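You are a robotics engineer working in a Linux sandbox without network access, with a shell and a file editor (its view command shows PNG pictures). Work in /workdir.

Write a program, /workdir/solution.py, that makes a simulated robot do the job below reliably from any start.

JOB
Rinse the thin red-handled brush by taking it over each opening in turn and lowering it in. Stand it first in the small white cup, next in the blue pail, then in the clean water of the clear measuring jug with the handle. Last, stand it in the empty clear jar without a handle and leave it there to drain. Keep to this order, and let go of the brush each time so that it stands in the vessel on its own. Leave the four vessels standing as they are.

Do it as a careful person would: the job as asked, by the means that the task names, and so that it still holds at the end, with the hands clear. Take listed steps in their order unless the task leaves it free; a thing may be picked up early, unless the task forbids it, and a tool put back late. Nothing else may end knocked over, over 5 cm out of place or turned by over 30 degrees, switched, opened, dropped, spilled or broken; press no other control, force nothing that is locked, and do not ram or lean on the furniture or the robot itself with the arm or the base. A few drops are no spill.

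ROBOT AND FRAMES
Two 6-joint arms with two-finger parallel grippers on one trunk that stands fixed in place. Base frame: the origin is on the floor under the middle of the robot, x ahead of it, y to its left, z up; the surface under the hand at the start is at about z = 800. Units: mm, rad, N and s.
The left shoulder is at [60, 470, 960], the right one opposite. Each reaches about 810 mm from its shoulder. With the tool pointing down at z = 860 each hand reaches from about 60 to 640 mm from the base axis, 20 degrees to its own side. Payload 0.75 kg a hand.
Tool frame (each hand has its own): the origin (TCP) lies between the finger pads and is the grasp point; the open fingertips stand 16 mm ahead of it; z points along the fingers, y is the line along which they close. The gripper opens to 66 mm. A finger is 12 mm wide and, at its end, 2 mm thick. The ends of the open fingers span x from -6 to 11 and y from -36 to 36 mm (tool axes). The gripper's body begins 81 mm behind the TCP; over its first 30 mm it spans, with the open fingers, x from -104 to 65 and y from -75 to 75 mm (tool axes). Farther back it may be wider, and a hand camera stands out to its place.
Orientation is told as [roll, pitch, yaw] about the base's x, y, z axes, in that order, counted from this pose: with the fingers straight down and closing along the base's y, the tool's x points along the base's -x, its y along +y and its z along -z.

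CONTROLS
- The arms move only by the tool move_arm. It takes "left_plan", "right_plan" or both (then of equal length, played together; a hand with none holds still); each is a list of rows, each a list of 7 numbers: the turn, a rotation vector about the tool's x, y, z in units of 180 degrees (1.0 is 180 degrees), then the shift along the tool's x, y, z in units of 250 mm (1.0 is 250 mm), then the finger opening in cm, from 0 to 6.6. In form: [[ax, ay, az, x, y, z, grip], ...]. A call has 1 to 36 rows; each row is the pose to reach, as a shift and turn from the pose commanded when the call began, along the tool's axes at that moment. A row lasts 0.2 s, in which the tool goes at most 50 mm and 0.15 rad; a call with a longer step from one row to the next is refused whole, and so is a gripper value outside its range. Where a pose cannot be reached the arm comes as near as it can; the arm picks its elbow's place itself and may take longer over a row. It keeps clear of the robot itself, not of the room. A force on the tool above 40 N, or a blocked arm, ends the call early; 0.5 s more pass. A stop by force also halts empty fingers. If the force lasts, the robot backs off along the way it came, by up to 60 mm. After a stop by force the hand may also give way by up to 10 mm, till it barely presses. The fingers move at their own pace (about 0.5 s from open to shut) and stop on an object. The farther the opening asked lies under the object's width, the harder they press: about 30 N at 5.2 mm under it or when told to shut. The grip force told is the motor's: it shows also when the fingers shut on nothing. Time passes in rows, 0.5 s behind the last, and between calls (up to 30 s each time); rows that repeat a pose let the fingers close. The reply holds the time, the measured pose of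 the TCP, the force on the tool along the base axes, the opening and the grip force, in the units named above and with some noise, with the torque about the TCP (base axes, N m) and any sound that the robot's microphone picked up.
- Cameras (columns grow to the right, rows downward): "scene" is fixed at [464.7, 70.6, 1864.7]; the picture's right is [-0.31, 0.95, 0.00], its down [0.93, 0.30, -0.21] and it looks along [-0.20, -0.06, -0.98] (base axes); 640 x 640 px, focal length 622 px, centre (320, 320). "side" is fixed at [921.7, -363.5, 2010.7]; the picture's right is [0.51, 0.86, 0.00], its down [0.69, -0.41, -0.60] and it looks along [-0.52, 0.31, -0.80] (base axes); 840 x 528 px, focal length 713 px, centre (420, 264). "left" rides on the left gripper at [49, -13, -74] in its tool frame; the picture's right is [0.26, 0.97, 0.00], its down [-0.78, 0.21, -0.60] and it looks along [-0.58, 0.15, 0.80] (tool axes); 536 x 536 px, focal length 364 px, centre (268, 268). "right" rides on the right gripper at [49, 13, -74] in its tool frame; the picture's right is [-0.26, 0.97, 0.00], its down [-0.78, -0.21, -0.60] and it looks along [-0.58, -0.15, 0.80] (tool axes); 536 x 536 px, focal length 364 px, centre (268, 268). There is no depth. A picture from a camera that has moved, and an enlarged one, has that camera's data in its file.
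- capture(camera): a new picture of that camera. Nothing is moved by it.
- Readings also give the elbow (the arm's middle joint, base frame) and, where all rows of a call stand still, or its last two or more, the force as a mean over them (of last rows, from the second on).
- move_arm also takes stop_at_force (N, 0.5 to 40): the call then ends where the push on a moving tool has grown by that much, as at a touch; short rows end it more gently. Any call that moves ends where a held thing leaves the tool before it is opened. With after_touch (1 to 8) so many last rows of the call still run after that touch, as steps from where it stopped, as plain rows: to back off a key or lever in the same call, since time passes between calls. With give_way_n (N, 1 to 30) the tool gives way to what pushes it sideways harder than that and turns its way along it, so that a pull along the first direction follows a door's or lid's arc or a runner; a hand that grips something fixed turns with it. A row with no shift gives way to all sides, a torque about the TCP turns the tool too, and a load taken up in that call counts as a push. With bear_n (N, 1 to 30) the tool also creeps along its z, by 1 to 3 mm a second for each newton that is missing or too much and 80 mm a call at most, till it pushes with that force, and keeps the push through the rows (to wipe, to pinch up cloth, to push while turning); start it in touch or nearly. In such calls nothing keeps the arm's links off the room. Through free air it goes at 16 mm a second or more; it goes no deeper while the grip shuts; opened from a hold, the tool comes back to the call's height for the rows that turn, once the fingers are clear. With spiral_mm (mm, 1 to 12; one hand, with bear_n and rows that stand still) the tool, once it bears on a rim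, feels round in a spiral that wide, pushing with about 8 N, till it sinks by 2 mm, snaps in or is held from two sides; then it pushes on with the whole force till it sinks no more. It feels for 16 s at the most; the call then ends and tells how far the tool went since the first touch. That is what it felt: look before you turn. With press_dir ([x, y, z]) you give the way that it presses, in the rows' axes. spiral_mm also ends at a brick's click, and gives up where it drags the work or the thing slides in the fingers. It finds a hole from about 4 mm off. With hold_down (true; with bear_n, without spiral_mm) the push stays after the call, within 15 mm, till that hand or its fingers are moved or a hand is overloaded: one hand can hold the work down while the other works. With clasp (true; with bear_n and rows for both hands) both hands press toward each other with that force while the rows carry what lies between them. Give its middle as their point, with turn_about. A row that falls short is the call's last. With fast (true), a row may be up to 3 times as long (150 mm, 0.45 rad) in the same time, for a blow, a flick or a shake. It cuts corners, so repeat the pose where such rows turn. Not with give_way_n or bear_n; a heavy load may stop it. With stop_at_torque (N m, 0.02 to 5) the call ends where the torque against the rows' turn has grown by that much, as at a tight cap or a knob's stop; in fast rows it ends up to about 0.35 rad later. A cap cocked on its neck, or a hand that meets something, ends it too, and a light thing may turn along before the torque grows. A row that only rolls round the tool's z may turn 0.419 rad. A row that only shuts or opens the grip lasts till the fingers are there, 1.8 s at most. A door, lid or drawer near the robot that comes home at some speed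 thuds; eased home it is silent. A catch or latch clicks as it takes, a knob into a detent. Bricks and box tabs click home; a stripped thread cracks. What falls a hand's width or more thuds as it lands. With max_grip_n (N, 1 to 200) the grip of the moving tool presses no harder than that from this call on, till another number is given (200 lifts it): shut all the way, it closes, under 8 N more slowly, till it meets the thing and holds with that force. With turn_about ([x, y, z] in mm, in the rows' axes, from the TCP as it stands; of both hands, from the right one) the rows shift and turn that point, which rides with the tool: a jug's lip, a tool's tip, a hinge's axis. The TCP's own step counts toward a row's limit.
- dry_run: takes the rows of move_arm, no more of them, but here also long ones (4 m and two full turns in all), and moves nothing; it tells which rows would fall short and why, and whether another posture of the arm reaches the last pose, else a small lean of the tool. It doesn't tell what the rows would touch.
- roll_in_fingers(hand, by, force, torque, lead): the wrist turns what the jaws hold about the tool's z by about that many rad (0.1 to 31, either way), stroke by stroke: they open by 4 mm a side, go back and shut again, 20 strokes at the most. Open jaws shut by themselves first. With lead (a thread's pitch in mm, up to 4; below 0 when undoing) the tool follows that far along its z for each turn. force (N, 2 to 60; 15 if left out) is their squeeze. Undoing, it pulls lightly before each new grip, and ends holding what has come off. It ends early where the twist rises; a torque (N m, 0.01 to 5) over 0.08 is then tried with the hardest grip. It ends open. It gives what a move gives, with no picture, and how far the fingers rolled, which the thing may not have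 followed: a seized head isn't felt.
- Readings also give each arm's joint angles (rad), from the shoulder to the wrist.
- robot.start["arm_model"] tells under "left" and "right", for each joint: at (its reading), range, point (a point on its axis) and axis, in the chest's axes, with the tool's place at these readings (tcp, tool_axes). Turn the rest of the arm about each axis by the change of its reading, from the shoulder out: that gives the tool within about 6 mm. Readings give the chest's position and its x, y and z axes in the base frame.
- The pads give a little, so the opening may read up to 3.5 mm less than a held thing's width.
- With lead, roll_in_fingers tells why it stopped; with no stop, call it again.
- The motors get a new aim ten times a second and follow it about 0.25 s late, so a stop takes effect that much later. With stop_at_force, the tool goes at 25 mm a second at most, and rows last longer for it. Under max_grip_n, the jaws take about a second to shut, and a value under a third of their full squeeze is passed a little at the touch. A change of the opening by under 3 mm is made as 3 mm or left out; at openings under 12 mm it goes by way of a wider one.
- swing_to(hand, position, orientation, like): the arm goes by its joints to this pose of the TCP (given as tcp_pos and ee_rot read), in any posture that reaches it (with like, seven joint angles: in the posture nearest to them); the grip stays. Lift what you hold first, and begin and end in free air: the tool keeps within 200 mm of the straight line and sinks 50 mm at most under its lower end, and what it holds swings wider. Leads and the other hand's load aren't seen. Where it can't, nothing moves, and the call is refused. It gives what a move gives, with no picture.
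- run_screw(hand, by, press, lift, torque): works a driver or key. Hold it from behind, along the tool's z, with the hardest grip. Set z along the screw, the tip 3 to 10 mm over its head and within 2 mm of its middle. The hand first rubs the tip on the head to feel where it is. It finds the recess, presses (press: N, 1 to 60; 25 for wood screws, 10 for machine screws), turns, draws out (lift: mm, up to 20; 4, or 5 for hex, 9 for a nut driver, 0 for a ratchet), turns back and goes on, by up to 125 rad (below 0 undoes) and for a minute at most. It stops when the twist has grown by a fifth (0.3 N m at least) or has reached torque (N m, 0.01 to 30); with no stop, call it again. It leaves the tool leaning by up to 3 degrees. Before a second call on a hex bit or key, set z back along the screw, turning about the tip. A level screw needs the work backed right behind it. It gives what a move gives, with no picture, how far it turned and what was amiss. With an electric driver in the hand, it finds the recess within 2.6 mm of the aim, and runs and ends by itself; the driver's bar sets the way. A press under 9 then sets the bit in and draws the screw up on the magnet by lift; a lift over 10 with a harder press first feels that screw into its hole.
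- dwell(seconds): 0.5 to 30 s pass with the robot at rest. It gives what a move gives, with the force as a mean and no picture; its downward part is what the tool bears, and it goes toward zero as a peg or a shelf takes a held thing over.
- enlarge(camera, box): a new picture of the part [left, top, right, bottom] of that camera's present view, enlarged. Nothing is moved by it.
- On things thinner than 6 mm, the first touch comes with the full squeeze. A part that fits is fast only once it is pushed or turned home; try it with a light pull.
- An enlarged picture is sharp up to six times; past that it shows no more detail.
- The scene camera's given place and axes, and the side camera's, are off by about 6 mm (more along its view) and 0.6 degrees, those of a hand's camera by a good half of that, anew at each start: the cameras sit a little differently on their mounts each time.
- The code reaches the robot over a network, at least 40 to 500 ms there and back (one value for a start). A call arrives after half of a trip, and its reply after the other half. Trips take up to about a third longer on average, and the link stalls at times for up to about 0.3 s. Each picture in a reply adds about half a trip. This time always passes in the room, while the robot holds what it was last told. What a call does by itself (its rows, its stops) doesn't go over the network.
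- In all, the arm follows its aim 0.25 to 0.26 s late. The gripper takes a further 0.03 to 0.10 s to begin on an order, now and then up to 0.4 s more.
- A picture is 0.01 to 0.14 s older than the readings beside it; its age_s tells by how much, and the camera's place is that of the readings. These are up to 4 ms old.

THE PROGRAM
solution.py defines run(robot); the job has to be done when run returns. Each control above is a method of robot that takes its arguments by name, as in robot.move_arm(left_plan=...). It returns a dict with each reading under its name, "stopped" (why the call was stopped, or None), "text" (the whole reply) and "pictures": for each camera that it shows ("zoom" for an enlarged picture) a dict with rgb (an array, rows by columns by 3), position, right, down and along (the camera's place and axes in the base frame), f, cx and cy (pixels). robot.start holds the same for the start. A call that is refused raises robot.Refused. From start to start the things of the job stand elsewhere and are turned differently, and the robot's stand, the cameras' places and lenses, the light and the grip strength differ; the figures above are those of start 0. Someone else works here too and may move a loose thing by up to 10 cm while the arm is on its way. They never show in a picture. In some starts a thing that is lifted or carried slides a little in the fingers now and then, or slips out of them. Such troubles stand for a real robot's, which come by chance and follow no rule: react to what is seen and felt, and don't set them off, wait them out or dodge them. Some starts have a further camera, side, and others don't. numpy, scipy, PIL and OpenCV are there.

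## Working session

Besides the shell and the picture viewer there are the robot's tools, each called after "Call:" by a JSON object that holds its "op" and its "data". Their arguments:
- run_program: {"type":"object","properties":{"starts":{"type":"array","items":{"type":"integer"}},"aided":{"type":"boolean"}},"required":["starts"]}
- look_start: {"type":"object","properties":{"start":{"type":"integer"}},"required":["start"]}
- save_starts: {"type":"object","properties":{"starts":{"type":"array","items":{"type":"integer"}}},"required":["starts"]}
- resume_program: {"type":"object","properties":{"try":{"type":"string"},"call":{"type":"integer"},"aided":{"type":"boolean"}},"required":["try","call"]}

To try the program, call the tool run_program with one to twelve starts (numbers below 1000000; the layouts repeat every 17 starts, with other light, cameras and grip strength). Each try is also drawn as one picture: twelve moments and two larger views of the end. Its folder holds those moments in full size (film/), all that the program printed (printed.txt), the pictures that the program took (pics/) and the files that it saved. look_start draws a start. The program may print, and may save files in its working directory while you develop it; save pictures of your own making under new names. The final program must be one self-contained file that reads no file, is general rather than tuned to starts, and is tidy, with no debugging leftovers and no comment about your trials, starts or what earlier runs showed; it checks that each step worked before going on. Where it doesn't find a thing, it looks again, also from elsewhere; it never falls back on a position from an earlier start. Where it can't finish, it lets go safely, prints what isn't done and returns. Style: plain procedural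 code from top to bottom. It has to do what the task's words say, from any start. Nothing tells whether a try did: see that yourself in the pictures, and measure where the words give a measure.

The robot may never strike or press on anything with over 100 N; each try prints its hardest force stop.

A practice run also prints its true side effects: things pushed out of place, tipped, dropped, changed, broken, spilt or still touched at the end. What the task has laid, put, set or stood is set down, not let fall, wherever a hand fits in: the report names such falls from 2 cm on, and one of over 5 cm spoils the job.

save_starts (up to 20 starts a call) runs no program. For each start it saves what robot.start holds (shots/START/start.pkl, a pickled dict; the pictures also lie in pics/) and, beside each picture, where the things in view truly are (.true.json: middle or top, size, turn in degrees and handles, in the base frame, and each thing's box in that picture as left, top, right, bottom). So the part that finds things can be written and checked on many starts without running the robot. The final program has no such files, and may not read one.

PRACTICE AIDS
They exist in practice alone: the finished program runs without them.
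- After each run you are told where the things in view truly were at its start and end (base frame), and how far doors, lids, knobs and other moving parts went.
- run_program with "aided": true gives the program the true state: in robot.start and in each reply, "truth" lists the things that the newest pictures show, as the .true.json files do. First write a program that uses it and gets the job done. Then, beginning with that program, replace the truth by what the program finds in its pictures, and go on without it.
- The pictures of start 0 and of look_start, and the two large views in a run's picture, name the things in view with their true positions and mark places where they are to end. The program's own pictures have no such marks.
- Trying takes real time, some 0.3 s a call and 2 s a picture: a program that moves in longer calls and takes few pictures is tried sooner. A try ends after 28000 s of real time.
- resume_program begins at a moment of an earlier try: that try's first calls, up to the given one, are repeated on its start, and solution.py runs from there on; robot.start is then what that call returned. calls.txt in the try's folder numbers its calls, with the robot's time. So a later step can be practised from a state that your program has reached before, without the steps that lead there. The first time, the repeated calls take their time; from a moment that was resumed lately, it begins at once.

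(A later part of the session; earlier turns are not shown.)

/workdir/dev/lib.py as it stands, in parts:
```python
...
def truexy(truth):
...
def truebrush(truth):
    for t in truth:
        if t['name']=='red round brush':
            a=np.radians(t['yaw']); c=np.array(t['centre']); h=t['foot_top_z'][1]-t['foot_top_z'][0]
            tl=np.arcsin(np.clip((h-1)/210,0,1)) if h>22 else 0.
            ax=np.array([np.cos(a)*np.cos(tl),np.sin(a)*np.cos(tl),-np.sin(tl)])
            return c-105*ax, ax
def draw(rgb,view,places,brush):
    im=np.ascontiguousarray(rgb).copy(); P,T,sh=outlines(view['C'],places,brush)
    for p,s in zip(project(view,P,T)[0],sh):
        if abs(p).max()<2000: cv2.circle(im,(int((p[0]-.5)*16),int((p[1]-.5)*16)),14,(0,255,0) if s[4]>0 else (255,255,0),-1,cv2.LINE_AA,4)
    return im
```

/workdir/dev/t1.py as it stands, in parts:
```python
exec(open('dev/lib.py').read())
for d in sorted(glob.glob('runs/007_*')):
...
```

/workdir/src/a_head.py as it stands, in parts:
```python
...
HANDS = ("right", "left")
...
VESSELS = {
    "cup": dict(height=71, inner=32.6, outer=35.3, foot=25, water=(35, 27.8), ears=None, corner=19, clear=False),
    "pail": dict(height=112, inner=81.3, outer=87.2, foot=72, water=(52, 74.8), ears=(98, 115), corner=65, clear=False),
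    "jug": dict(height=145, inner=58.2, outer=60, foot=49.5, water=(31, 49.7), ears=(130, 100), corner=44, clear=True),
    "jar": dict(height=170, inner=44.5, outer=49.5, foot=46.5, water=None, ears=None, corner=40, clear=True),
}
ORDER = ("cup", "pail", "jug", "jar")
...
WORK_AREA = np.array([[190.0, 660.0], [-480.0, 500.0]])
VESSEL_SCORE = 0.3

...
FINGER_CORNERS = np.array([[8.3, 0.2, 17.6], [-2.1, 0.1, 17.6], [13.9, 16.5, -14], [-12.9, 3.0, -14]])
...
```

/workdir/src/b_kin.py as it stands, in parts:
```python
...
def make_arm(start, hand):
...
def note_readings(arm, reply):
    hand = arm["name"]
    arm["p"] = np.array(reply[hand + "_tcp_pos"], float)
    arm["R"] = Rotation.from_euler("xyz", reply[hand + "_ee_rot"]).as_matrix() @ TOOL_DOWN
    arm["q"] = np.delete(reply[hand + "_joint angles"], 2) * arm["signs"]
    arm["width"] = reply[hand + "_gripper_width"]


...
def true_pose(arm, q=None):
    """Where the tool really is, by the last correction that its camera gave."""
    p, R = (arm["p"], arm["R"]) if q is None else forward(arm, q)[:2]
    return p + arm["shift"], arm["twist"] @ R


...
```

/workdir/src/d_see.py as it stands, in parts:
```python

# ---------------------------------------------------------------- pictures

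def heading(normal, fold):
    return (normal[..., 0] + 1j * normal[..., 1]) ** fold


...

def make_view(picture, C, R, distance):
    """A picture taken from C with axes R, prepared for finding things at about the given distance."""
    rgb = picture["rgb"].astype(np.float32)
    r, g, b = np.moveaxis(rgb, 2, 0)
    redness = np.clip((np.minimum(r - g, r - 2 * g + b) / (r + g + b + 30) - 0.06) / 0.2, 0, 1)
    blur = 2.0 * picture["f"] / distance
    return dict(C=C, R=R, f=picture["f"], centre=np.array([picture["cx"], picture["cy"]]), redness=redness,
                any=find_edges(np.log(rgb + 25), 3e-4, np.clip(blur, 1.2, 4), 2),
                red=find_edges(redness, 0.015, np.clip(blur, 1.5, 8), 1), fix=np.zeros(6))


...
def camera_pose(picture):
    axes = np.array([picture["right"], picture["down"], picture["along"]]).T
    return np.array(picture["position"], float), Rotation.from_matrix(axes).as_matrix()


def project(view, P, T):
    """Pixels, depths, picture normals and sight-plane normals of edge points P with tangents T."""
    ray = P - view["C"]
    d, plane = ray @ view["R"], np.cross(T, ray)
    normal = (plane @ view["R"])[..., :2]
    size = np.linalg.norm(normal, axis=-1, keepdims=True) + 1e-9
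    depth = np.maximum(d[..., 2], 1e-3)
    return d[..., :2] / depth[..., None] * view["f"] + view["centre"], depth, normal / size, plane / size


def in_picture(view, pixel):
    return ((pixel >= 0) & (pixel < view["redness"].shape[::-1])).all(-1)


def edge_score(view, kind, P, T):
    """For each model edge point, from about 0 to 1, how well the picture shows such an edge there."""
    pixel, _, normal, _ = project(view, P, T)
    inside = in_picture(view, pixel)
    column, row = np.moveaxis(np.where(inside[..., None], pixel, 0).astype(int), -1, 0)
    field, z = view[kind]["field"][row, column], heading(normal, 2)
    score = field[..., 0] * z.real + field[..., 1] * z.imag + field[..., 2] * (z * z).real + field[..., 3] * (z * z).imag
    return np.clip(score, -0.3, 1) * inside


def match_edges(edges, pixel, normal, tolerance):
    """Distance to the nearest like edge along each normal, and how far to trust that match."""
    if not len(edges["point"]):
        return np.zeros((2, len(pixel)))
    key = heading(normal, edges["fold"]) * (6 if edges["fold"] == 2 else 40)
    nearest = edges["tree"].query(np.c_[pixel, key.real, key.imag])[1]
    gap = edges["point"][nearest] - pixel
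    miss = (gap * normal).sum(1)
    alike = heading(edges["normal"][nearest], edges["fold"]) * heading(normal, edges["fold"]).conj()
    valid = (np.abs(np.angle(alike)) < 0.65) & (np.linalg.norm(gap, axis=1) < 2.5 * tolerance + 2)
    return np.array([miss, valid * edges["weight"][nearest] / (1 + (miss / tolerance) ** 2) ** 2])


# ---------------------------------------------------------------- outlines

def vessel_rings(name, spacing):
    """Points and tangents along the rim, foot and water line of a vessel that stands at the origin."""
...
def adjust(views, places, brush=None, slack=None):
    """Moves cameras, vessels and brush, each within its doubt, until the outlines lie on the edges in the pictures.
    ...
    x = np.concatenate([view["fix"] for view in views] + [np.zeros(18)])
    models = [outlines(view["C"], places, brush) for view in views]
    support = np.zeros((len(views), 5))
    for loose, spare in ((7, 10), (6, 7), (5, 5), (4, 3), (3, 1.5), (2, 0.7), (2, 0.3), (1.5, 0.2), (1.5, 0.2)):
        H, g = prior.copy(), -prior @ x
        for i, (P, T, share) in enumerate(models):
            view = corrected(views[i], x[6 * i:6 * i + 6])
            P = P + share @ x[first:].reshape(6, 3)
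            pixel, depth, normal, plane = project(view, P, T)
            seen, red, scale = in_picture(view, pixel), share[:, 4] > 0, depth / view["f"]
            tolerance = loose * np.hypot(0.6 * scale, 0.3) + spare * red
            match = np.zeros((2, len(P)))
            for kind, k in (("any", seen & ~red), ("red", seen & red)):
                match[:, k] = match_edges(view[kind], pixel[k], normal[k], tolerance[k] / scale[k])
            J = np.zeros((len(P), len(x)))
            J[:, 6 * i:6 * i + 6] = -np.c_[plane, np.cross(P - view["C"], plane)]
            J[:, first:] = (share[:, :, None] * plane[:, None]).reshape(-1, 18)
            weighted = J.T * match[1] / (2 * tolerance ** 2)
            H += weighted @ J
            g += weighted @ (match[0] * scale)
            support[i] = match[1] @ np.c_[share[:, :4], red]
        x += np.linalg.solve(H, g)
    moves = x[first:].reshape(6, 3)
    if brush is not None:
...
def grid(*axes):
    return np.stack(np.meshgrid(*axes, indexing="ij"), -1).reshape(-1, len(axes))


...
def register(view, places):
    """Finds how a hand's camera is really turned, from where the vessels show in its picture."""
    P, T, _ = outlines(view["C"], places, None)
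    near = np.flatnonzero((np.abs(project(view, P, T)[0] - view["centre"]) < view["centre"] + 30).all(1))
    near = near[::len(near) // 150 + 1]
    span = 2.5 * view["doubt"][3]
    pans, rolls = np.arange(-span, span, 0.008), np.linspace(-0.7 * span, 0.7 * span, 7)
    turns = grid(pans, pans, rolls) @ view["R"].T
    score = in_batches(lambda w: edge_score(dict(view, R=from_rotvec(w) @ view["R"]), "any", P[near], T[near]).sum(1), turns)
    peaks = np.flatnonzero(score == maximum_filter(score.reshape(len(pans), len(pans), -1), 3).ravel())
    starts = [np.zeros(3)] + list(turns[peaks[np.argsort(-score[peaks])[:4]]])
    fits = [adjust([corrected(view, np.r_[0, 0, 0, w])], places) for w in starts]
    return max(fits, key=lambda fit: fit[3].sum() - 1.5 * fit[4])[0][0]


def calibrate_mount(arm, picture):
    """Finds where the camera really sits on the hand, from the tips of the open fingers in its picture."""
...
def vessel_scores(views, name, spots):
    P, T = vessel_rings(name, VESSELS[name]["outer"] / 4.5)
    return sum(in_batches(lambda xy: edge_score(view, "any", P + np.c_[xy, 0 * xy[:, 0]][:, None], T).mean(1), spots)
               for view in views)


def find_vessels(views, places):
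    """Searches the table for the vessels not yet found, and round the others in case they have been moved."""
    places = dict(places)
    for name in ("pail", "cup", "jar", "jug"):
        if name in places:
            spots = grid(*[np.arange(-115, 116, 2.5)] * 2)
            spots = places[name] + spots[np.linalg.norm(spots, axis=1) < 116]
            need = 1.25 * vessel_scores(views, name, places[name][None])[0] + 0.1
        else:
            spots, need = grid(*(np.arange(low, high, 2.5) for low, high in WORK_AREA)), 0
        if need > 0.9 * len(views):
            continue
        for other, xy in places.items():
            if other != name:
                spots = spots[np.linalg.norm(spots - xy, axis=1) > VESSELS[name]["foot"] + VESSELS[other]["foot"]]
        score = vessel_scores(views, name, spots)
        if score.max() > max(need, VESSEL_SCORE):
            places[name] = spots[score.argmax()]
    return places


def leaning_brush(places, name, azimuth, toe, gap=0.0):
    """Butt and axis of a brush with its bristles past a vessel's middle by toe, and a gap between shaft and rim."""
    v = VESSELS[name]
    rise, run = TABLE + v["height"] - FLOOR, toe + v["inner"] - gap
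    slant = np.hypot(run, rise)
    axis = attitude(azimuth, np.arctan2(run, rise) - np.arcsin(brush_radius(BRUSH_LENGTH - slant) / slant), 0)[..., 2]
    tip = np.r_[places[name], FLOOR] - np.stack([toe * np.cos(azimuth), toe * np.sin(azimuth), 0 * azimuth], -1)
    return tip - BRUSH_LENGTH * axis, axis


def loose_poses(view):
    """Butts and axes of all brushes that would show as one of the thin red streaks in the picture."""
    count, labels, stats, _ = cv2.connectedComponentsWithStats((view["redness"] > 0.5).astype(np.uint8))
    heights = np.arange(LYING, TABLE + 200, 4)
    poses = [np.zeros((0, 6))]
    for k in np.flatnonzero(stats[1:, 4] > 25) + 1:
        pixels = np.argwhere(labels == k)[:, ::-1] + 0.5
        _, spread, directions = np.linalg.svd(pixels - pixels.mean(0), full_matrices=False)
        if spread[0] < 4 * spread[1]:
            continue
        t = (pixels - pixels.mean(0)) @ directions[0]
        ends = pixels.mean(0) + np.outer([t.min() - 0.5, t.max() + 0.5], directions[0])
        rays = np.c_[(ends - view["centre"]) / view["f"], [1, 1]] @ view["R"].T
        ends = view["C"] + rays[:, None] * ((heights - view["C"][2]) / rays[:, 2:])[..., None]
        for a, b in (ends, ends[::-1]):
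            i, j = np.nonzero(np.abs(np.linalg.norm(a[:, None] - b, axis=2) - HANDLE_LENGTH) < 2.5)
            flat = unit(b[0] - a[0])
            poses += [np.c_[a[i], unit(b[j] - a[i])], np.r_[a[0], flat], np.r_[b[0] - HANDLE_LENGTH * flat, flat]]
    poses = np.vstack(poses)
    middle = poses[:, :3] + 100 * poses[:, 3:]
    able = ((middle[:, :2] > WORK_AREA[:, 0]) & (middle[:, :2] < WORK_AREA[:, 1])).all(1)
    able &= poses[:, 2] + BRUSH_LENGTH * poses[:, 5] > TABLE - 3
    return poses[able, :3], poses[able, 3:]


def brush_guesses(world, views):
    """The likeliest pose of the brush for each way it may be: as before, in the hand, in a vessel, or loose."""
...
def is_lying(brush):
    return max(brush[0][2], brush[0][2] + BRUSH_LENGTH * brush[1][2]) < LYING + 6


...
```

```bash
cd /workdir; python - <<'E'
s=open('src/d_see.py').read()
a=s.index('def heading'); b=s.index('def make_view')
s=s[:a]+'''def edge_keys(pixel, normal, fold):
    direction = normal ** fold * (6 if fold == 2 else 40)
    return np.c_[pixel.real, pixel.imag, direction.real, direction.imag]


def find_edges(image, floor, blur, fold):
    """Edge points of an image, and a blurred map of their directions. With fold 1, the bright side matters."""
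    rows, columns = image.shape[:2]
    gy, gx = np.gradient(cv2.GaussianBlur(image, (0, 0), 1.1).reshape(rows, columns, -1), axis=(0, 1))
    tensor = ((gx + 1j * gy) ** 2).mean(2)
    strength, angle = np.abs(tensor) ** 0.5, np.angle(tensor) / 2
    nx, ny = np.cos(angle), np.sin(angle)
    x, y = np.meshgrid(np.arange(columns, dtype=np.float32), np.arange(rows, dtype=np.float32))
    ahead, behind = (cv2.remap(strength, x + k * nx, y + k * ny, cv2.INTER_LINEAR) for k in (1, -1))
    noise = np.percentile(strength, 35) + floor
    keep = (strength > ahead) & (strength >= behind) & (strength > 2.5 * noise)
    keep &= (x > 2) & (y > 2) & (x < columns - 3) & (y < rows - 3)
    normal = (nx + 1j * ny)[keep]
    pixel = (x + 1j * y)[keep] + 0.5 + 0.5j + normal * (ahead - behind)[keep] / (2 * strength - ahead - behind)[keep] / 2
    normal *= np.where((gx[..., 0] * nx + gy[..., 0] * ny)[keep] > 0, -1, 1)
    weight = 1 / (1 + (4 * noise / strength[keep]) ** 2)
    field = np.zeros((rows, columns, 2), np.complex64)
    field[keep] = normal[:, None] ** [-2, -4] * weight[:, None] * 1.25 * blur
    return dict(pixel=pixel, normal=normal, weight=weight, fold=fold, tree=cKDTree(edge_keys(pixel, normal, fold)),
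                field=cv2.GaussianBlur(field.view(np.float32), (0, 0), blur).view(np.complex64))


'''+s[b:]
s=s.replace('centre=np.array([picture["cx"], picture["cy"]])','centre=picture["cx"] + 1j * picture["cy"]')
s=s.replace("# ---------------------------------------------------------------- pictures\n","# ---------------------------------------------------------------- pictures\n# Pixels and directions in a picture are complex numbers: column + 1j * row.\n")
a=s.index('def project'); b=s.index('# ---------------------------------------------------------------- outlines')
s=s[:a]+'''def project(view, P, T):
    """Pixels, depths and normals in the picture of edge points P with tangents T."""
    d, t = (P - view["C"]) @ view["R"], T @ view["R"]
    depth = np.maximum(d[..., 2], 1e-3)
    u = (d[..., 0] + 1j * d[..., 1]) / depth
    normal = t[..., 1] - 1j * t[..., 0] + 1j * u * t[..., 2]
    return u * view["f"] + view["centre"], depth, normal / (np.abs(normal) + 1e-9)


def sight_lines(view, pixel):
    u = (pixel - view["centre"]) / view["f"]
    return np.c_[u.real, u.imag, np.ones(len(u))] @ view["R"].T


def in_picture(view, pixel, margin=0):
    rows, columns = view["redness"].shape
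    return (np.abs(pixel.real - columns / 2) < columns / 2 + margin) & (np.abs(pixel.imag - rows / 2) < rows / 2 + margin)


def edge_score(view, kind, P, T):
    """For each model edge point, from about 0 to 1, how well the picture shows such an edge there."""
    pixel, _, normal = project(view, P, T)
    inside = in_picture(view, pixel)
    pixel, z = pixel * inside, normal * normal
    field = view[kind]["field"][pixel.imag.astype(int), pixel.real.astype(int)]
    return np.clip(((field[..., 0] + field[..., 1] * z) * z).real, -0.3, 1) * inside


def match_edges(edges, pixel, normal, tolerance):
    """Distance to the nearest like edge along each normal, and how far to trust that match."""
    if not len(edges["pixel"]):
        return np.zeros((2, len(pixel)))
    nearest = edges["tree"].query(edge_keys(pixel, normal, edges["fold"]))[1]
    gap = (edges["pixel"][nearest] - pixel) * normal.conj()
    alike = np.abs(np.angle((edges["normal"][nearest] * normal.conj()) ** edges["fold"])) < 0.65
    trust = alike * (np.abs(gap) < 2.5 * tolerance + 2) * edges["weight"][nearest]
    return np.array([gap.real, trust / (1 + (gap.real / tolerance) ** 2) ** 2])


'''+s[b:]
s=s.replace('''            pixel, depth, normal, plane = project(view, P, T)
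''','''            pixel, depth, normal = project(view, P, T)
''')
s=s.replace('''            J = np.zeros((len(P), len(x)))
''','''            skew = ((pixel - view["centre"]) * normal.conj()).real / view["f"]
            plane = np.c_[normal.real, normal.imag, -skew * seen] @ view["R"].T
            J = np.zeros((len(P), len(x)))
''')
s=s.replace('''np.flatnonzero((np.abs(project(view, P, T)[0] - view["centre"]) < view["centre"] + 30).all(1))''','''np.flatnonzero(in_picture(view, project(view, P, T)[0], 30))''')
s=s.replace('''        ends = pixels.mean(0) + np.outer([t.min() - 0.5, t.max() + 0.5], directions[0])
        rays = np.c_[(ends - view["centre"]) / view["f"], [1, 1]] @ view["R"].T
''','''        rays = sight_lines(view, (pixels.mean(0) + np.outer([t.min() - 0.5, t.max() + 0.5], directions[0])) @ [1, 1j])
''')
a=s.index('def find_vessels'); b=s.index('def leaning_brush')
s=s[:a]+'''def find_vessels(views, places):
    """Searches the table for vessels not yet found, and round the others in case they have been moved."""
    finds, places = [], dict(places)
    for name in ORDER:
        spots, need = grid(*(np.arange(low, high, 2.5) for low, high in WORK_AREA)), 0
        if name in places:
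            spots = spots[np.linalg.norm(spots - places[name], axis=1) < 115]
            need = 1.25 * vessel_scores(views, name, places[name][None])[0] + 0.1
        if need < 0.75 * len(views):
            score = vessel_scores(views, name, spots)
            finds += [(score[k], name, spots[k]) for k in np.flatnonzero(score > max(need, VESSEL_SCORE))]
    settled = {name: xy for name, xy in places.items() if name not in [find[1] for find in finds]}
    for _, name, xy in sorted(finds, key=lambda find: -find[0]):
        if name not in settled and all(np.linalg.norm(xy - settled[other]) > VESSELS[name]["foot"] + VESSELS[other]["foot"]
                                       for other in settled):
            settled[name] = xy
    return {**places, **settled}


'''+s[b:]
open('src/d_see.py','w').write(s)
s=open('dev/lib.py').read()
s=s.replace("if abs(p).max()<2000: cv2.circle(im,(int((p[0]-.5)*16),int((p[1]-.5)*16))","if abs(p)<2000: cv2.circle(im,(int((p.real-.5)*16),int((p.imag-.5)*16))")
open('dev/lib.py','w').write(s)
E
sed -i 's/VESSEL_SCORE = 0.3/VESSEL_SCORE = 0.36/' src/a_head.py
cat > dev/t2.py <<'E'
exec(open('dev/lib.py').read())
tiles=[]
for d in sorted(glob.glob('runs/007_*')):
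    L=pickle.load(open(d+'/log.pkl','rb')); pic=L['scene']['pictures']['zoom']; tr=truexy(L['scene']['truth']); tb=truebrush(L['scene']['truth'])
    T=[time.time()]
    arms={h:make_arm(L['start'],h) for h in HANDS}; nom={}
    for h,arm in arms.items():
        C,R=camera_pose(L['start']['pictures'][h]); nom[h]=arm['R'].T@(C-arm['p'])
        calibrate_mount(arm,L['start']['pictures'][h]); m0=arm['mount'][0]; note_readings(arm,L['read'])
        calibrate_mount(arm,L[h]['pictures'][h]); print(h,'mount',m0-nom[h],arm['mount'][0]-m0,end=' ')
    print(); T.append(time.time())
    C,R=camera_pose(pic); views=[dict(make_view(pic,C,R,C[2]-850),doubt=np.r_[6,6,8,.01,.01,.01])]
    places=find_vessels(views,{}); T.append(time.time())
    for h,arm in arms.items():
        p,R=true_pose(arm); v=dict(make_view(L[h]['pictures'][h],p+R@arm['mount'][0],R@arm['mount'][1],500),doubt=np.r_[6,6,6,.05,.05,.05])
        views.append(register(v,places))
    T.append(time.time())
    world=dict(arms=arms,places=places)
    G=brush_guesses(world,views); T.append(time.time())
    fits=[adjust(views,places,g,np.tile([5,5,.7 if is_lying(g) else 4],2)) for g in G]; T.append(time.time())
    print('  guesses',[ (f[3][:,4].round().tolist(), round(f[4]), bool(is_lying(f[2]))) for f in fits])
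    views,places,brush,sup,strain=max(fits,key=lambda f:f[3][:,4].sum())
    print(d[-3:],np.array([places[n]-tr[n] for n in ORDER]).round(1).tolist(),'butt',brush[0]-tb[0],brush[1]-tb[1],'t',np.diff(T))
    print('  ',sup.round().astype(int).tolist(),[(v['fix']*[1,1,1,57,57,57]).round(1).tolist() for v in views])
    tiles.append(np.vstack([cv2.resize(draw(p['rgb'],v,places,brush),(500,500),interpolation=cv2.INTER_AREA)[:(500 if p is pic else 330)] for p,v in zip([pic]+[L[h]['pictures'][h] for h in HANDS],views)]))
cv2.imwrite('dev/t.png',np.hstack(tiles[:4])[...,::-1])
E
python dev/t2.py
```

```text
right mount [ 5.63 -0.36 -5.42] [0.2  0.22 0.17] left mount [-0.74  2.59  1.26] [-0.09  0.03 -0.03] 
  guesses [([42.0, 27.0, 12.0], 13, True), ([34.0, 27.0, 11.0], 14, False), ([31.0, 28.0, 10.0], 14, True)]
100 [[-2.3, 6.1], [-1.9, 7.6], [-2.3, 9.3], [-4.0, 9.0]] butt [-2.49  5.94 -0.49] [ 0. -0.  0.] t [1.93 5.42 0.83 0.23 0.44]
   [[65, 205, 131, 77, 42], [39, 141, 82, 70, 27], [29, 167, 93, 72, 12]] [[-0.2, 1.4, -5.2, -0.2, -0.0, 0.2], [-6.5, 1.0, 1.5, -0.1, -0.0, -1.6], [-1.7, 15.9, 0.7, -1.7, 0.4, -1.3]]
right mount [ 5.11 -0.61 -1.27] [ 0.07  0.18 -0.13] left mount [1.61 1.4  4.96] [-0.2   0.05 -0.01] 
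  guesses [([44.0, 45.0, 3.0], 5, True), ([42.0, 42.0, 2.0], 6, False), ([32.0, 30.0, 3.0], 5, True)]
101 [[0.8, 2.0], [2.1, 1.8], [3.7, 4.7], [1.4, 4.2]] butt [ 0.25  3.31 -0.35] [ 0.01 -0.   -0.  ] t [1.72 5.27 1.09 0.27 0.39]
   [[44, 209, 110, 93, 44], [63, 116, 97, 83, 45], [9, 143, 99, 71, 3]] [[4.3, -0.5, 2.1, 0.0, 0.1, 0.1], [-1.3, -0.6, -1.6, 1.6, -1.3, -0.6], [4.9, 5.0, -1.1, 1.0, 3.0, -0.1]]
right mount [-3.79  4.79  0.24] [ 0.18  0.29 -0.01] left mount [ 2.51  1.96 -3.27] [-0.31  0.01 -0.09] 
  guesses [([45.0, 23.0, 0.0], 7, True), ([48.0, 21.0, 0.0], 7, False), ([29.0, 28.0, 0.0], 7, True)]
102 [[6.6, -1.3], [6.8, -0.5], [7.3, -0.7], [6.6, 0.4]] butt [7.04 2.34 1.99] [ 0.01 -0.    0.04] t [1.67 4.68 1.03 0.25 0.4 ]
   [[66, 228, 117, 79, 48], [45, 134, 93, 66, 21], [26, 154, 121, 81, 0]] [[2.5, 3.4, -1.2, -0.1, 0.1, -0.1], [4.5, -4.3, -3.3, 0.9, 2.0, -1.8], [5.2, 8.1, 1.2, 1.1, -0.8, -1.5]]
right mount [-3.72  2.3   5.33] [-0.29 -0.08  0.11] left mount [-4.11  2.2   7.75] [ 0.15 -0.15  0.11] 
  guesses [([41.0, 42.0, 16.0], 14, True), ([37.0, 38.0, 19.0], 15, False), ([30.0, 25.0, 11.0], 14, True)]
103 [[-5.8, 0.8], [-6.4, 1.7], [-7.1, 2.5], [-6.9, 0.8]] butt [-5.75  0.55 -0.26] [-0. -0. -0.] t [1.6  4.48 0.77 0.18 0.29]
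   [[68, 205, 127, 67, 41], [57, 123, 74, 99, 42], [42, 153, 102, 56, 16]] [[-0.0, 2.8, 11.9, -0.1, 0.0, 0.2], [-4.8, -3.0, 3.8, 0.7, -3.4, 2.9], [-3.0, 3.9, 0.9, 1.2, 1.6, -2.4]]
right mount [-3.56  0.93  0.13] [ 0.02  0.04 -0.08] left mount [-1.33  1.56 -2.88] [-0.09 -0.04 -0.  ] 
  guesses [([45.0, 46.0, 5.0], 30, True), ([45.0, 41.0, 3.0], 32, False), ([22.0, 25.0, 4.0], 30, True)]
104 [[10.4, 9.4], [10.0, 10.8], [9.2, 14.1], [8.5, 11.7]] butt [11.26  6.41 -0.32] [-0.01 -0.    0.  ] t [1.35 4.9  1.08 0.3  0.43]
   [[87, 202, 112, 69, 45], [52, 140, 90, 86, 46], [12, 125, 70, 33, 5]] [[3.7, 5.7, -13.4, -0.1, 0.2, 0.1], [7.1, 4.3, -0.2, -1.8, -1.2, 0.9], [7.2, 18.3, 3.9, -4.0, -2.0, -2.1]]
right mount [-1.25 -0.1   0.48] [0.01 0.16 0.  ] left mount [-2.02  5.2   1.63] [-0.19 -0.1  -0.08] 
  guesses [([49.0, 40.0, 0.0], 8, True), ([49.0, 36.0, 0.0], 8, True), ([33.0, 26.0, 0.0], 8, True), ([31.0, 29.0, 0.0], 8, True)]
105 [[-2.0, -2.7], [-1.4, -1.6], [-0.1, -2.5], [-1.5, -2.3]] butt [-2.33 -1.63 -0.25] [ 0. -0. -0.] t [1.58 4.48 0.86 0.18 0.39]
   [[66, 218, 120, 94, 49], [66, 118, 116, 82, 40], [43, 118, 79, 74, 0]] [[1.9, 2.2, 9.4, -0.2, 0.1, -0.1], [-0.0, -3.4, 1.8, -0.2, 0.8, 1.0], [0.4, 0.9, 4.1, 1.3, 0.8, -2.5]]
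right mount [-1.33 -0.57  0.47] [ 0.08 -0.07 -0.16] left mount [ 0.48  2.15 -0.02] [0.14 0.08 0.06] 
  guesses [([47.0, 33.0, 23.0], 9, True), ([48.0, 30.0, 25.0], 9, True), ([32.0, 29.0, 21.0], 9, True), ([31.0, 27.0, 23.0], 9, True)]
106 [[-3.5, 3.8], [-4.1, 4.1], [-6.5, 5.5], [-6.0, 2.3]] butt [-2.46  3.18 -0.42] [-0.01 -0.    0.03] t [1.2  4.98 1.05 0.26 0.5 ]
   [[67, 215, 123, 85, 48], [47, 143, 117, 69, 30], [3, 138, 97, 66, 25]] [[1.7, 3.3, 4.2, -0.2, 0.1, -0.0], [-6.6, 0.8, -1.2, -2.1, 0.3, -1.6], [-7.8, 8.3, 0.6, 2.9, 1.4, -2.2]]
right mount [0.65 4.73 1.22] [-0.22  0.04  0.36] left mount [2.78 0.58 0.29] [-0.03  0.01 -0.02] 
  guesses [([47.0, 30.0, 0.0], 15, True), ([49.0, 29.0, 0.0], 15, True), ([33.0, 28.0, 0.0], 15, True), ([33.0, 28.0, 0.0], 15, True)]
107 [[8.7, -15.5], [8.7, -14.0], [8.7, -16.5], [8.3, -15.7]] butt [  9.01 -14.4   -0.35] [ 0.   -0.    0.03] t [1.2  3.71 0.93 0.19 0.46]
   [[71, 230, 131, 96, 49], [55, 142, 92, 68, 29], [41, 152, 41, 66, 0]] [[4.3, -1.5, 6.3, 0.1, 0.2, -0.0], [4.2, -16.0, 2.3, -0.8, 1.2, -2.5], [2.8, -4.3, -0.8, 1.0, 2.4, -0.8]]
right mount [-2.05 -4.29  1.67] [-0.1  -0.1  -0.09] left mount [-6.58  3.79  7.71] [ 0.19 -0.07  0.32] 
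  guesses [([43.0, 25.0, 27.0], 17, True), ([39.0, 24.0, 27.0], 17, True), ([34.0, 28.0, 26.0], 17, True), ([28.0, 32.0, 26.0], 16, True)]
108 [[-4.1, 11.4], [-2.6, 12.0], [-1.6, 12.3], [-2.9, 12.4]] butt [-3.72 11.5  -0.43] [ 0. -0.  0.] t [1.28 4.19 1.06 0.29 0.55]
   [[57, 220, 143, 87, 43], [27, 151, 91, 105, 25], [43, 153, 128, 84, 27]] [[-0.1, 7.4, 4.7, -0.5, -0.0, -0.1], [-4.5, 5.3, 3.3, 0.8, 0.9, 0.8], [-5.1, 15.4, 2.5, -1.1, 0.8, 2.9]]
right mount [ 2.7  -1.28 -2.75] [ 0.06 -0.02  0.27] left mount [-4.17  1.87  3.56] [0.18 0.06 0.08] 
  guesses [([47.0, 23.0, 0.0], 7, True), ([50.0, 22.0, 0.0], 7, False), ([30.0, 24.0, 0.0], 7, True)]
109 [[8.4, 0.1], [8.8, 0.0], [9.8, -0.3], [8.7, -0.0]] butt [ 7.93  2.11 -2.49] [ 0.01 -0.    0.07] t [1.37 4.08 0.83 0.23 0.32]
   [[74, 236, 141, 98, 50], [51, 105, 126, 70, 22], [28, 144, 72, 86, 0]] [[5.8, -0.3, 1.9, 0.1, 0.3, -0.0], [2.2, -4.1, 0.2, -0.5, -0.9, -3.6], [6.0, 3.0, 0.5, 0.0, 1.1, 1.1]]
right mount [ 2.97 -1.01 -6.66] [0.1  0.16 0.39] left mount [-3.85 -1.39  0.46] [ 1.12 -1.46 -3.31] 
  guesses [([40.0, 52.0, 4.0], 5, True), ([39.0, 46.0, 5.0], 6, False), ([31.0, 26.0, 5.0], 5, True)]
110 [[1.2, -6.0], [2.2, -4.0], [1.1, -4.4], [1.8, -4.8]] butt [ 1.84 -5.74 -0.22] [-0. -0.  0.] t [1.35 4.26 0.84 0.18 0.31]
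   [[62, 211, 101, 94, 40], [67, 141, 116, 83, 52], [44, 134, 109, 64, 4]] [[0.2, 4.5, -0.1, -0.3, 0.0, -0.0], [-2.9, -5.1, -0.1, -1.4, 1.1, -2.4], [-1.9, 1.7, 2.7, -0.6, 0.4, 2.1]]
right mount [-4.03 -0.39  2.32] [-0.07  0.13 -0.09] left mount [-3.67  2.63  3.69] [0.1  0.05 0.02] 
  guesses [([41.0, 22.0, 29.0], 21, True), ([45.0, 18.0, 28.0], 20, False), ([32.0, 23.0, 25.0], 20, True)]
111 [[1.4, 2.3], [2.3, 2.1], [2.2, 4.0], [2.6, 2.8]] butt [ 1.46  2.69 -0.4 ] [ 0. -0.  0.] t [1.68 5.88 1.06 0.25 0.39]
   [[66, 218, 129, 88, 41], [34, 106, 96, 78, 22], [40, 121, 79, 68, 29]] [[3.2, 1.0, 6.2, -0.0, 0.2, 0.1], [-4.0, -7.6, 10.8, 4.3, 0.8, -3.8], [1.6, 9.5, -0.7, -2.6, -2.5, -1.3]]
```

View /workdir/dev/t.png

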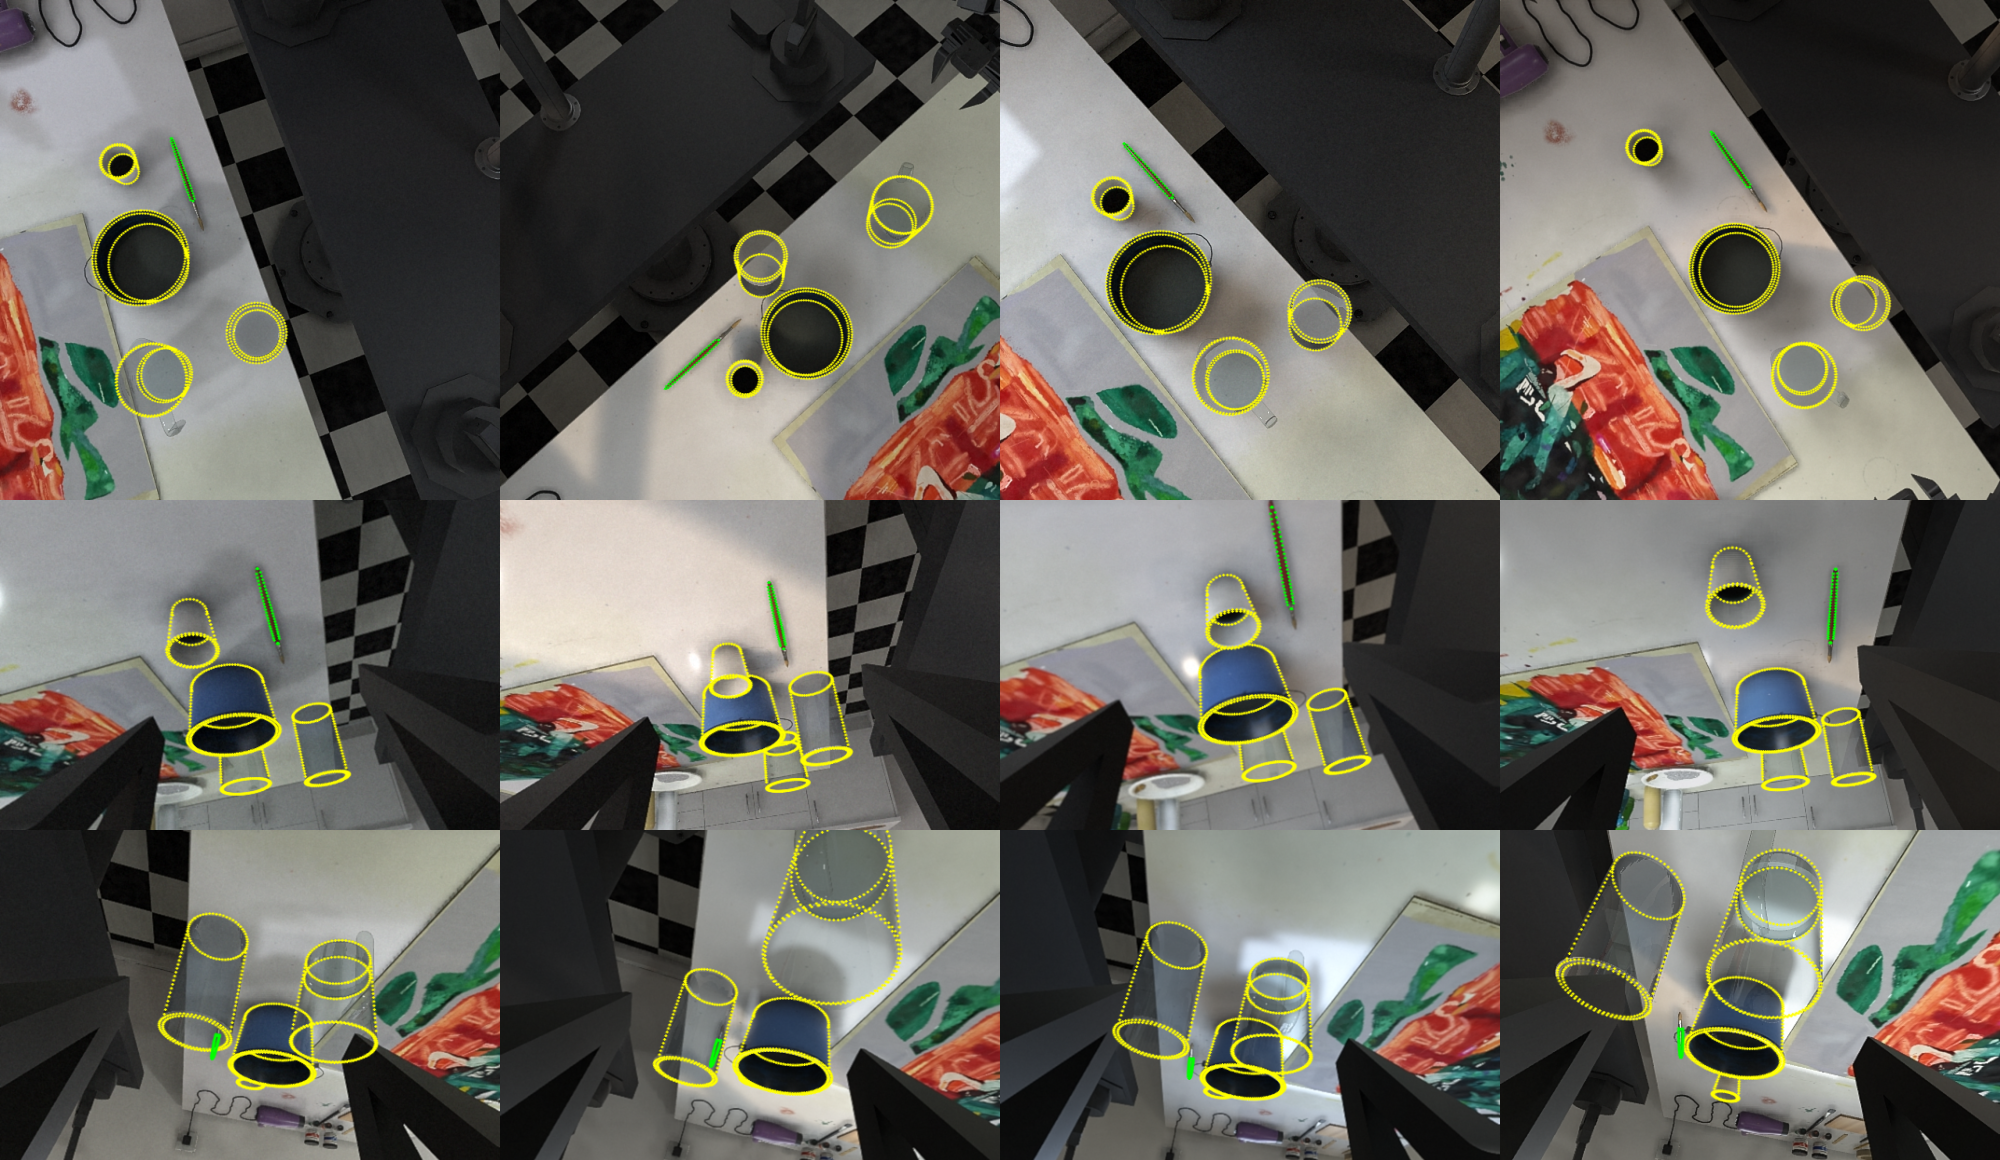

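```bash
cd /workdir; python - <<'E'
exec(open('dev/lib.py').read())
L=pickle.load(open('runs/004_start0/log.pkl','rb'))
print([(t,list(r['pictures'])) for t,r in L])
S=pickle.load(open('runs/007_start110/log.pkl','rb'))
tiles=[]
arm=make_arm(S['start'],'left')
for rd,pic in ((S['start'],S['start']['pictures']['left']),(S['read'],S['left']['pictures']['left'])):
    note_readings(arm,rd); calibrate_mount(arm,pic); v=make_view(pic,*arm['mount'],100)
    im=pic['rgb'].copy(); cs=FINGER_CORNERS+[0,33,0]
    for sd in (-1,1):
        u=project(v,cs*[1,sd,1],cs)[0]
        for i,j in ((0,1),(0,2),(1,3)): cv2.line(im,(int(u[i].real),int(u[i].imag)),(int(u[j].real),int(u[j].imag)),(0,255,0))
    tiles.append(im)
cv2.imwrite('dev/t.png',np.hstack(tiles)[...,::-1])
E
ls runs/004_start0/pics | grep png; ls dev
```

```text
000_left.png
000_right.png
000_scene.png
000_side.png
003_scene.png
004_zoom.png
007_right.png
009_right.png
012_right.png
014_right.png
016_right.png
022_left.png
024_left.png
026_left.png
029_left.png
031_left.png
036_zoom.png
039_zoom.png
041_zoom.png
044_zoom.png
003_start0.png
003_start3.png
003_start8.png
a.png
b.png
base.py
err.pkl
fit0.py
kin0.py
lib.py
ls.py
p1.py
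p2.py
p3.py
p4.py
p5.py
prof.py
prof2.py
scenes0.png
scenes12.png
scenes6.png
t.png
t1.py
t2.py
v3.py
v4.pyTraceback (most recent call last):
  File "<stdin>", line 3, in <module>
TypeError: list indices must be integers or slices, not str
```

View /workdir/dev/t.png

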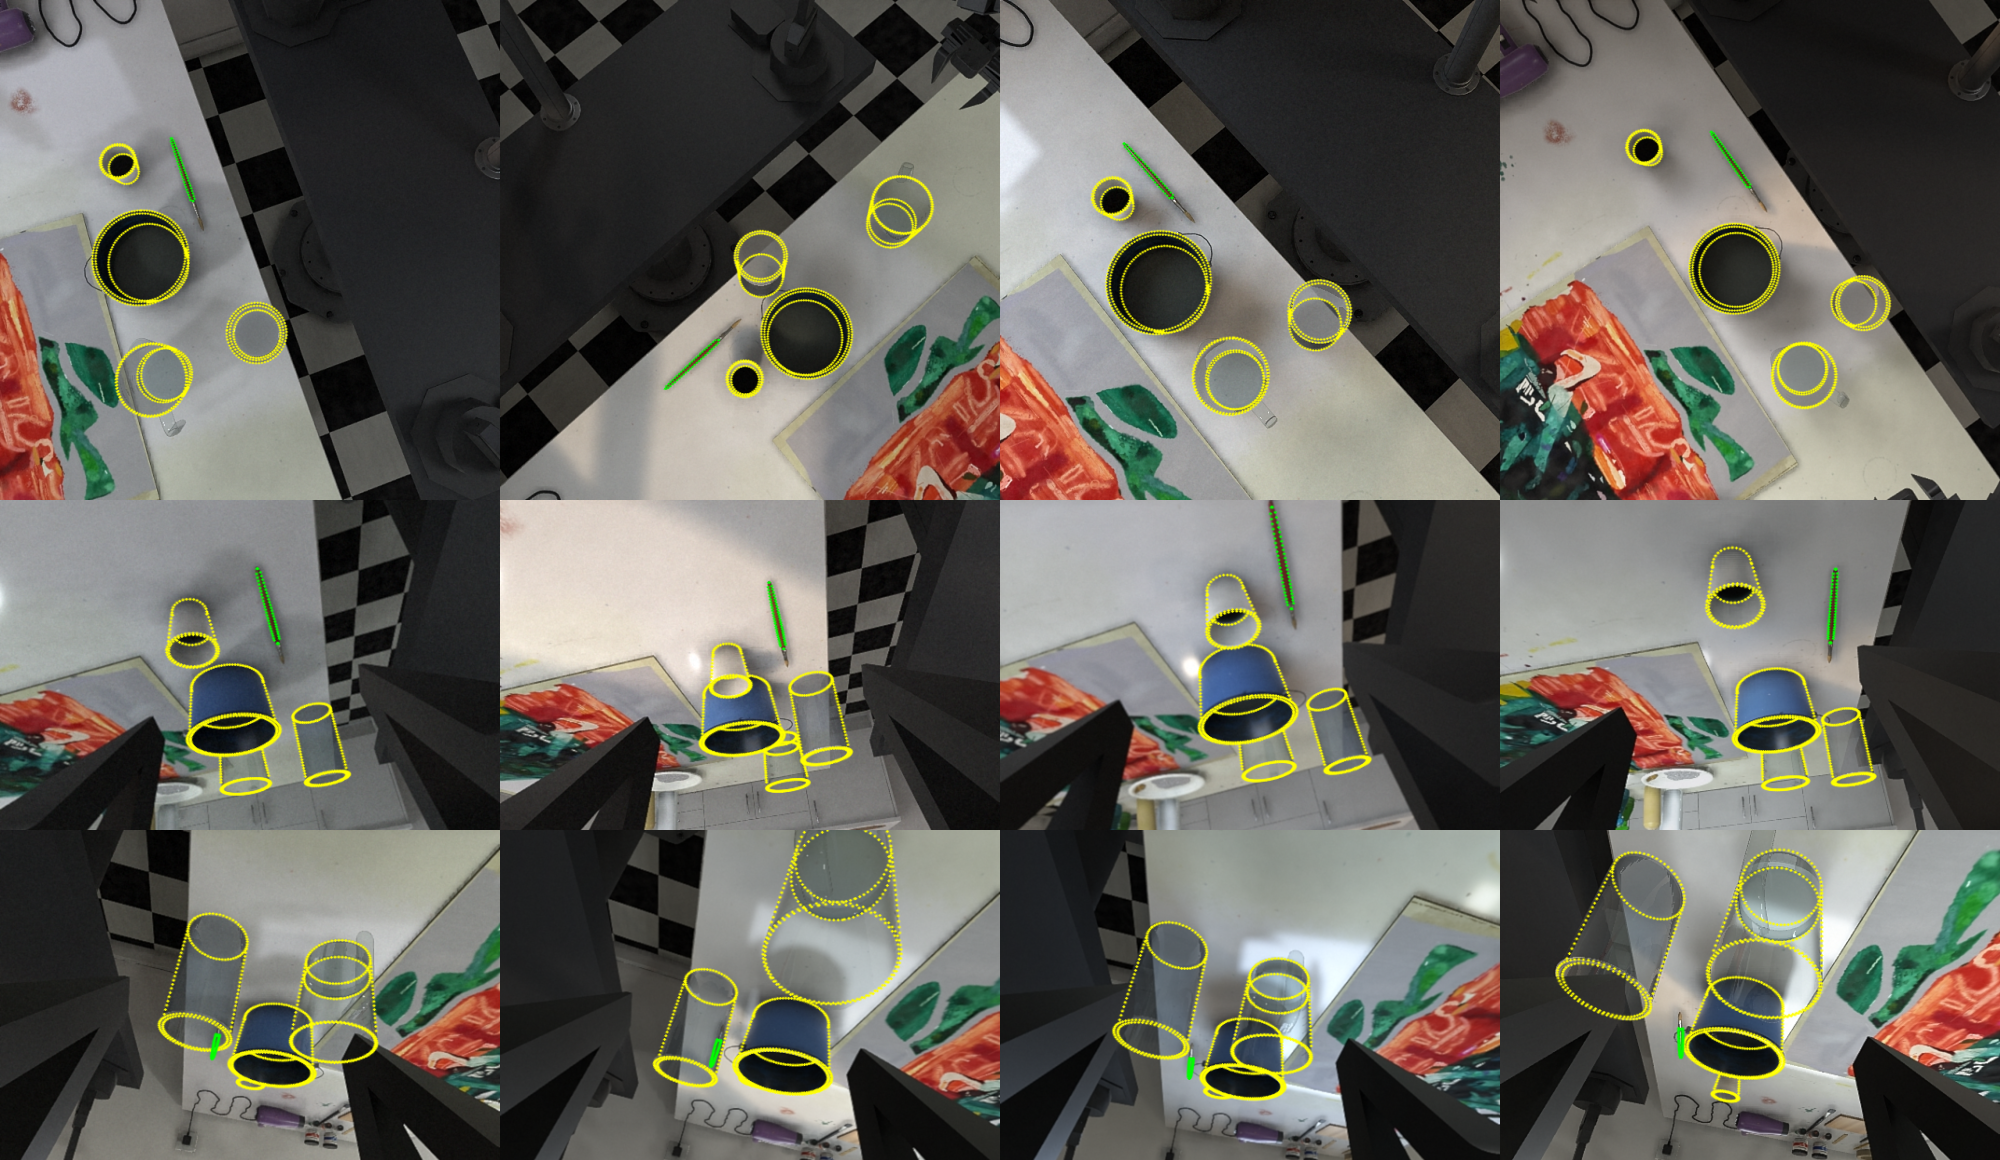

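```bash
cd /workdir; python - <<'E'
exec(open('dev/lib.py').read())
S=pickle.load(open('runs/007_start110/log.pkl','rb'))
tiles=[]
arm=make_arm(S['start'],'left')
for rd,pic in ((S['start'],S['start']['pictures']['left']),(S['read'],S['left']['pictures']['left'])):
    note_readings(arm,rd); calibrate_mount(arm,pic); v=make_view(pic,*arm['mount'],100)
    im=pic['rgb'].copy(); cs=FINGER_CORNERS+[0,33,0]
    for sd in (-1,1):
        u=project(v,cs*[1,sd,1],cs)[0]
        for i,j in ((0,1),(0,2),(1,3)): cv2.line(im,(int(u[i].real),int(u[i].imag)),(int(u[j].real),int(u[j].imag)),(0,255,0))
    tiles.append(cv2.resize(im,(500,500))[...,::-1])
for n in ('036','039','041','044'):
    im=cv2.imread(f'runs/004_start0/pics/{n}_zoom.png'); h,w=im.shape[:2]; im=im[:, (w-h)//2:(w+h)//2] if w>h else im
    tiles.append((255*(cv2.resize(im,(500,500))/255)**.6).astype(np.uint8))
cv2.imwrite('dev/t.png',np.vstack([np.hstack(tiles[:3]),np.hstack(tiles[3:])]))
E
```

```text
(no output)
```

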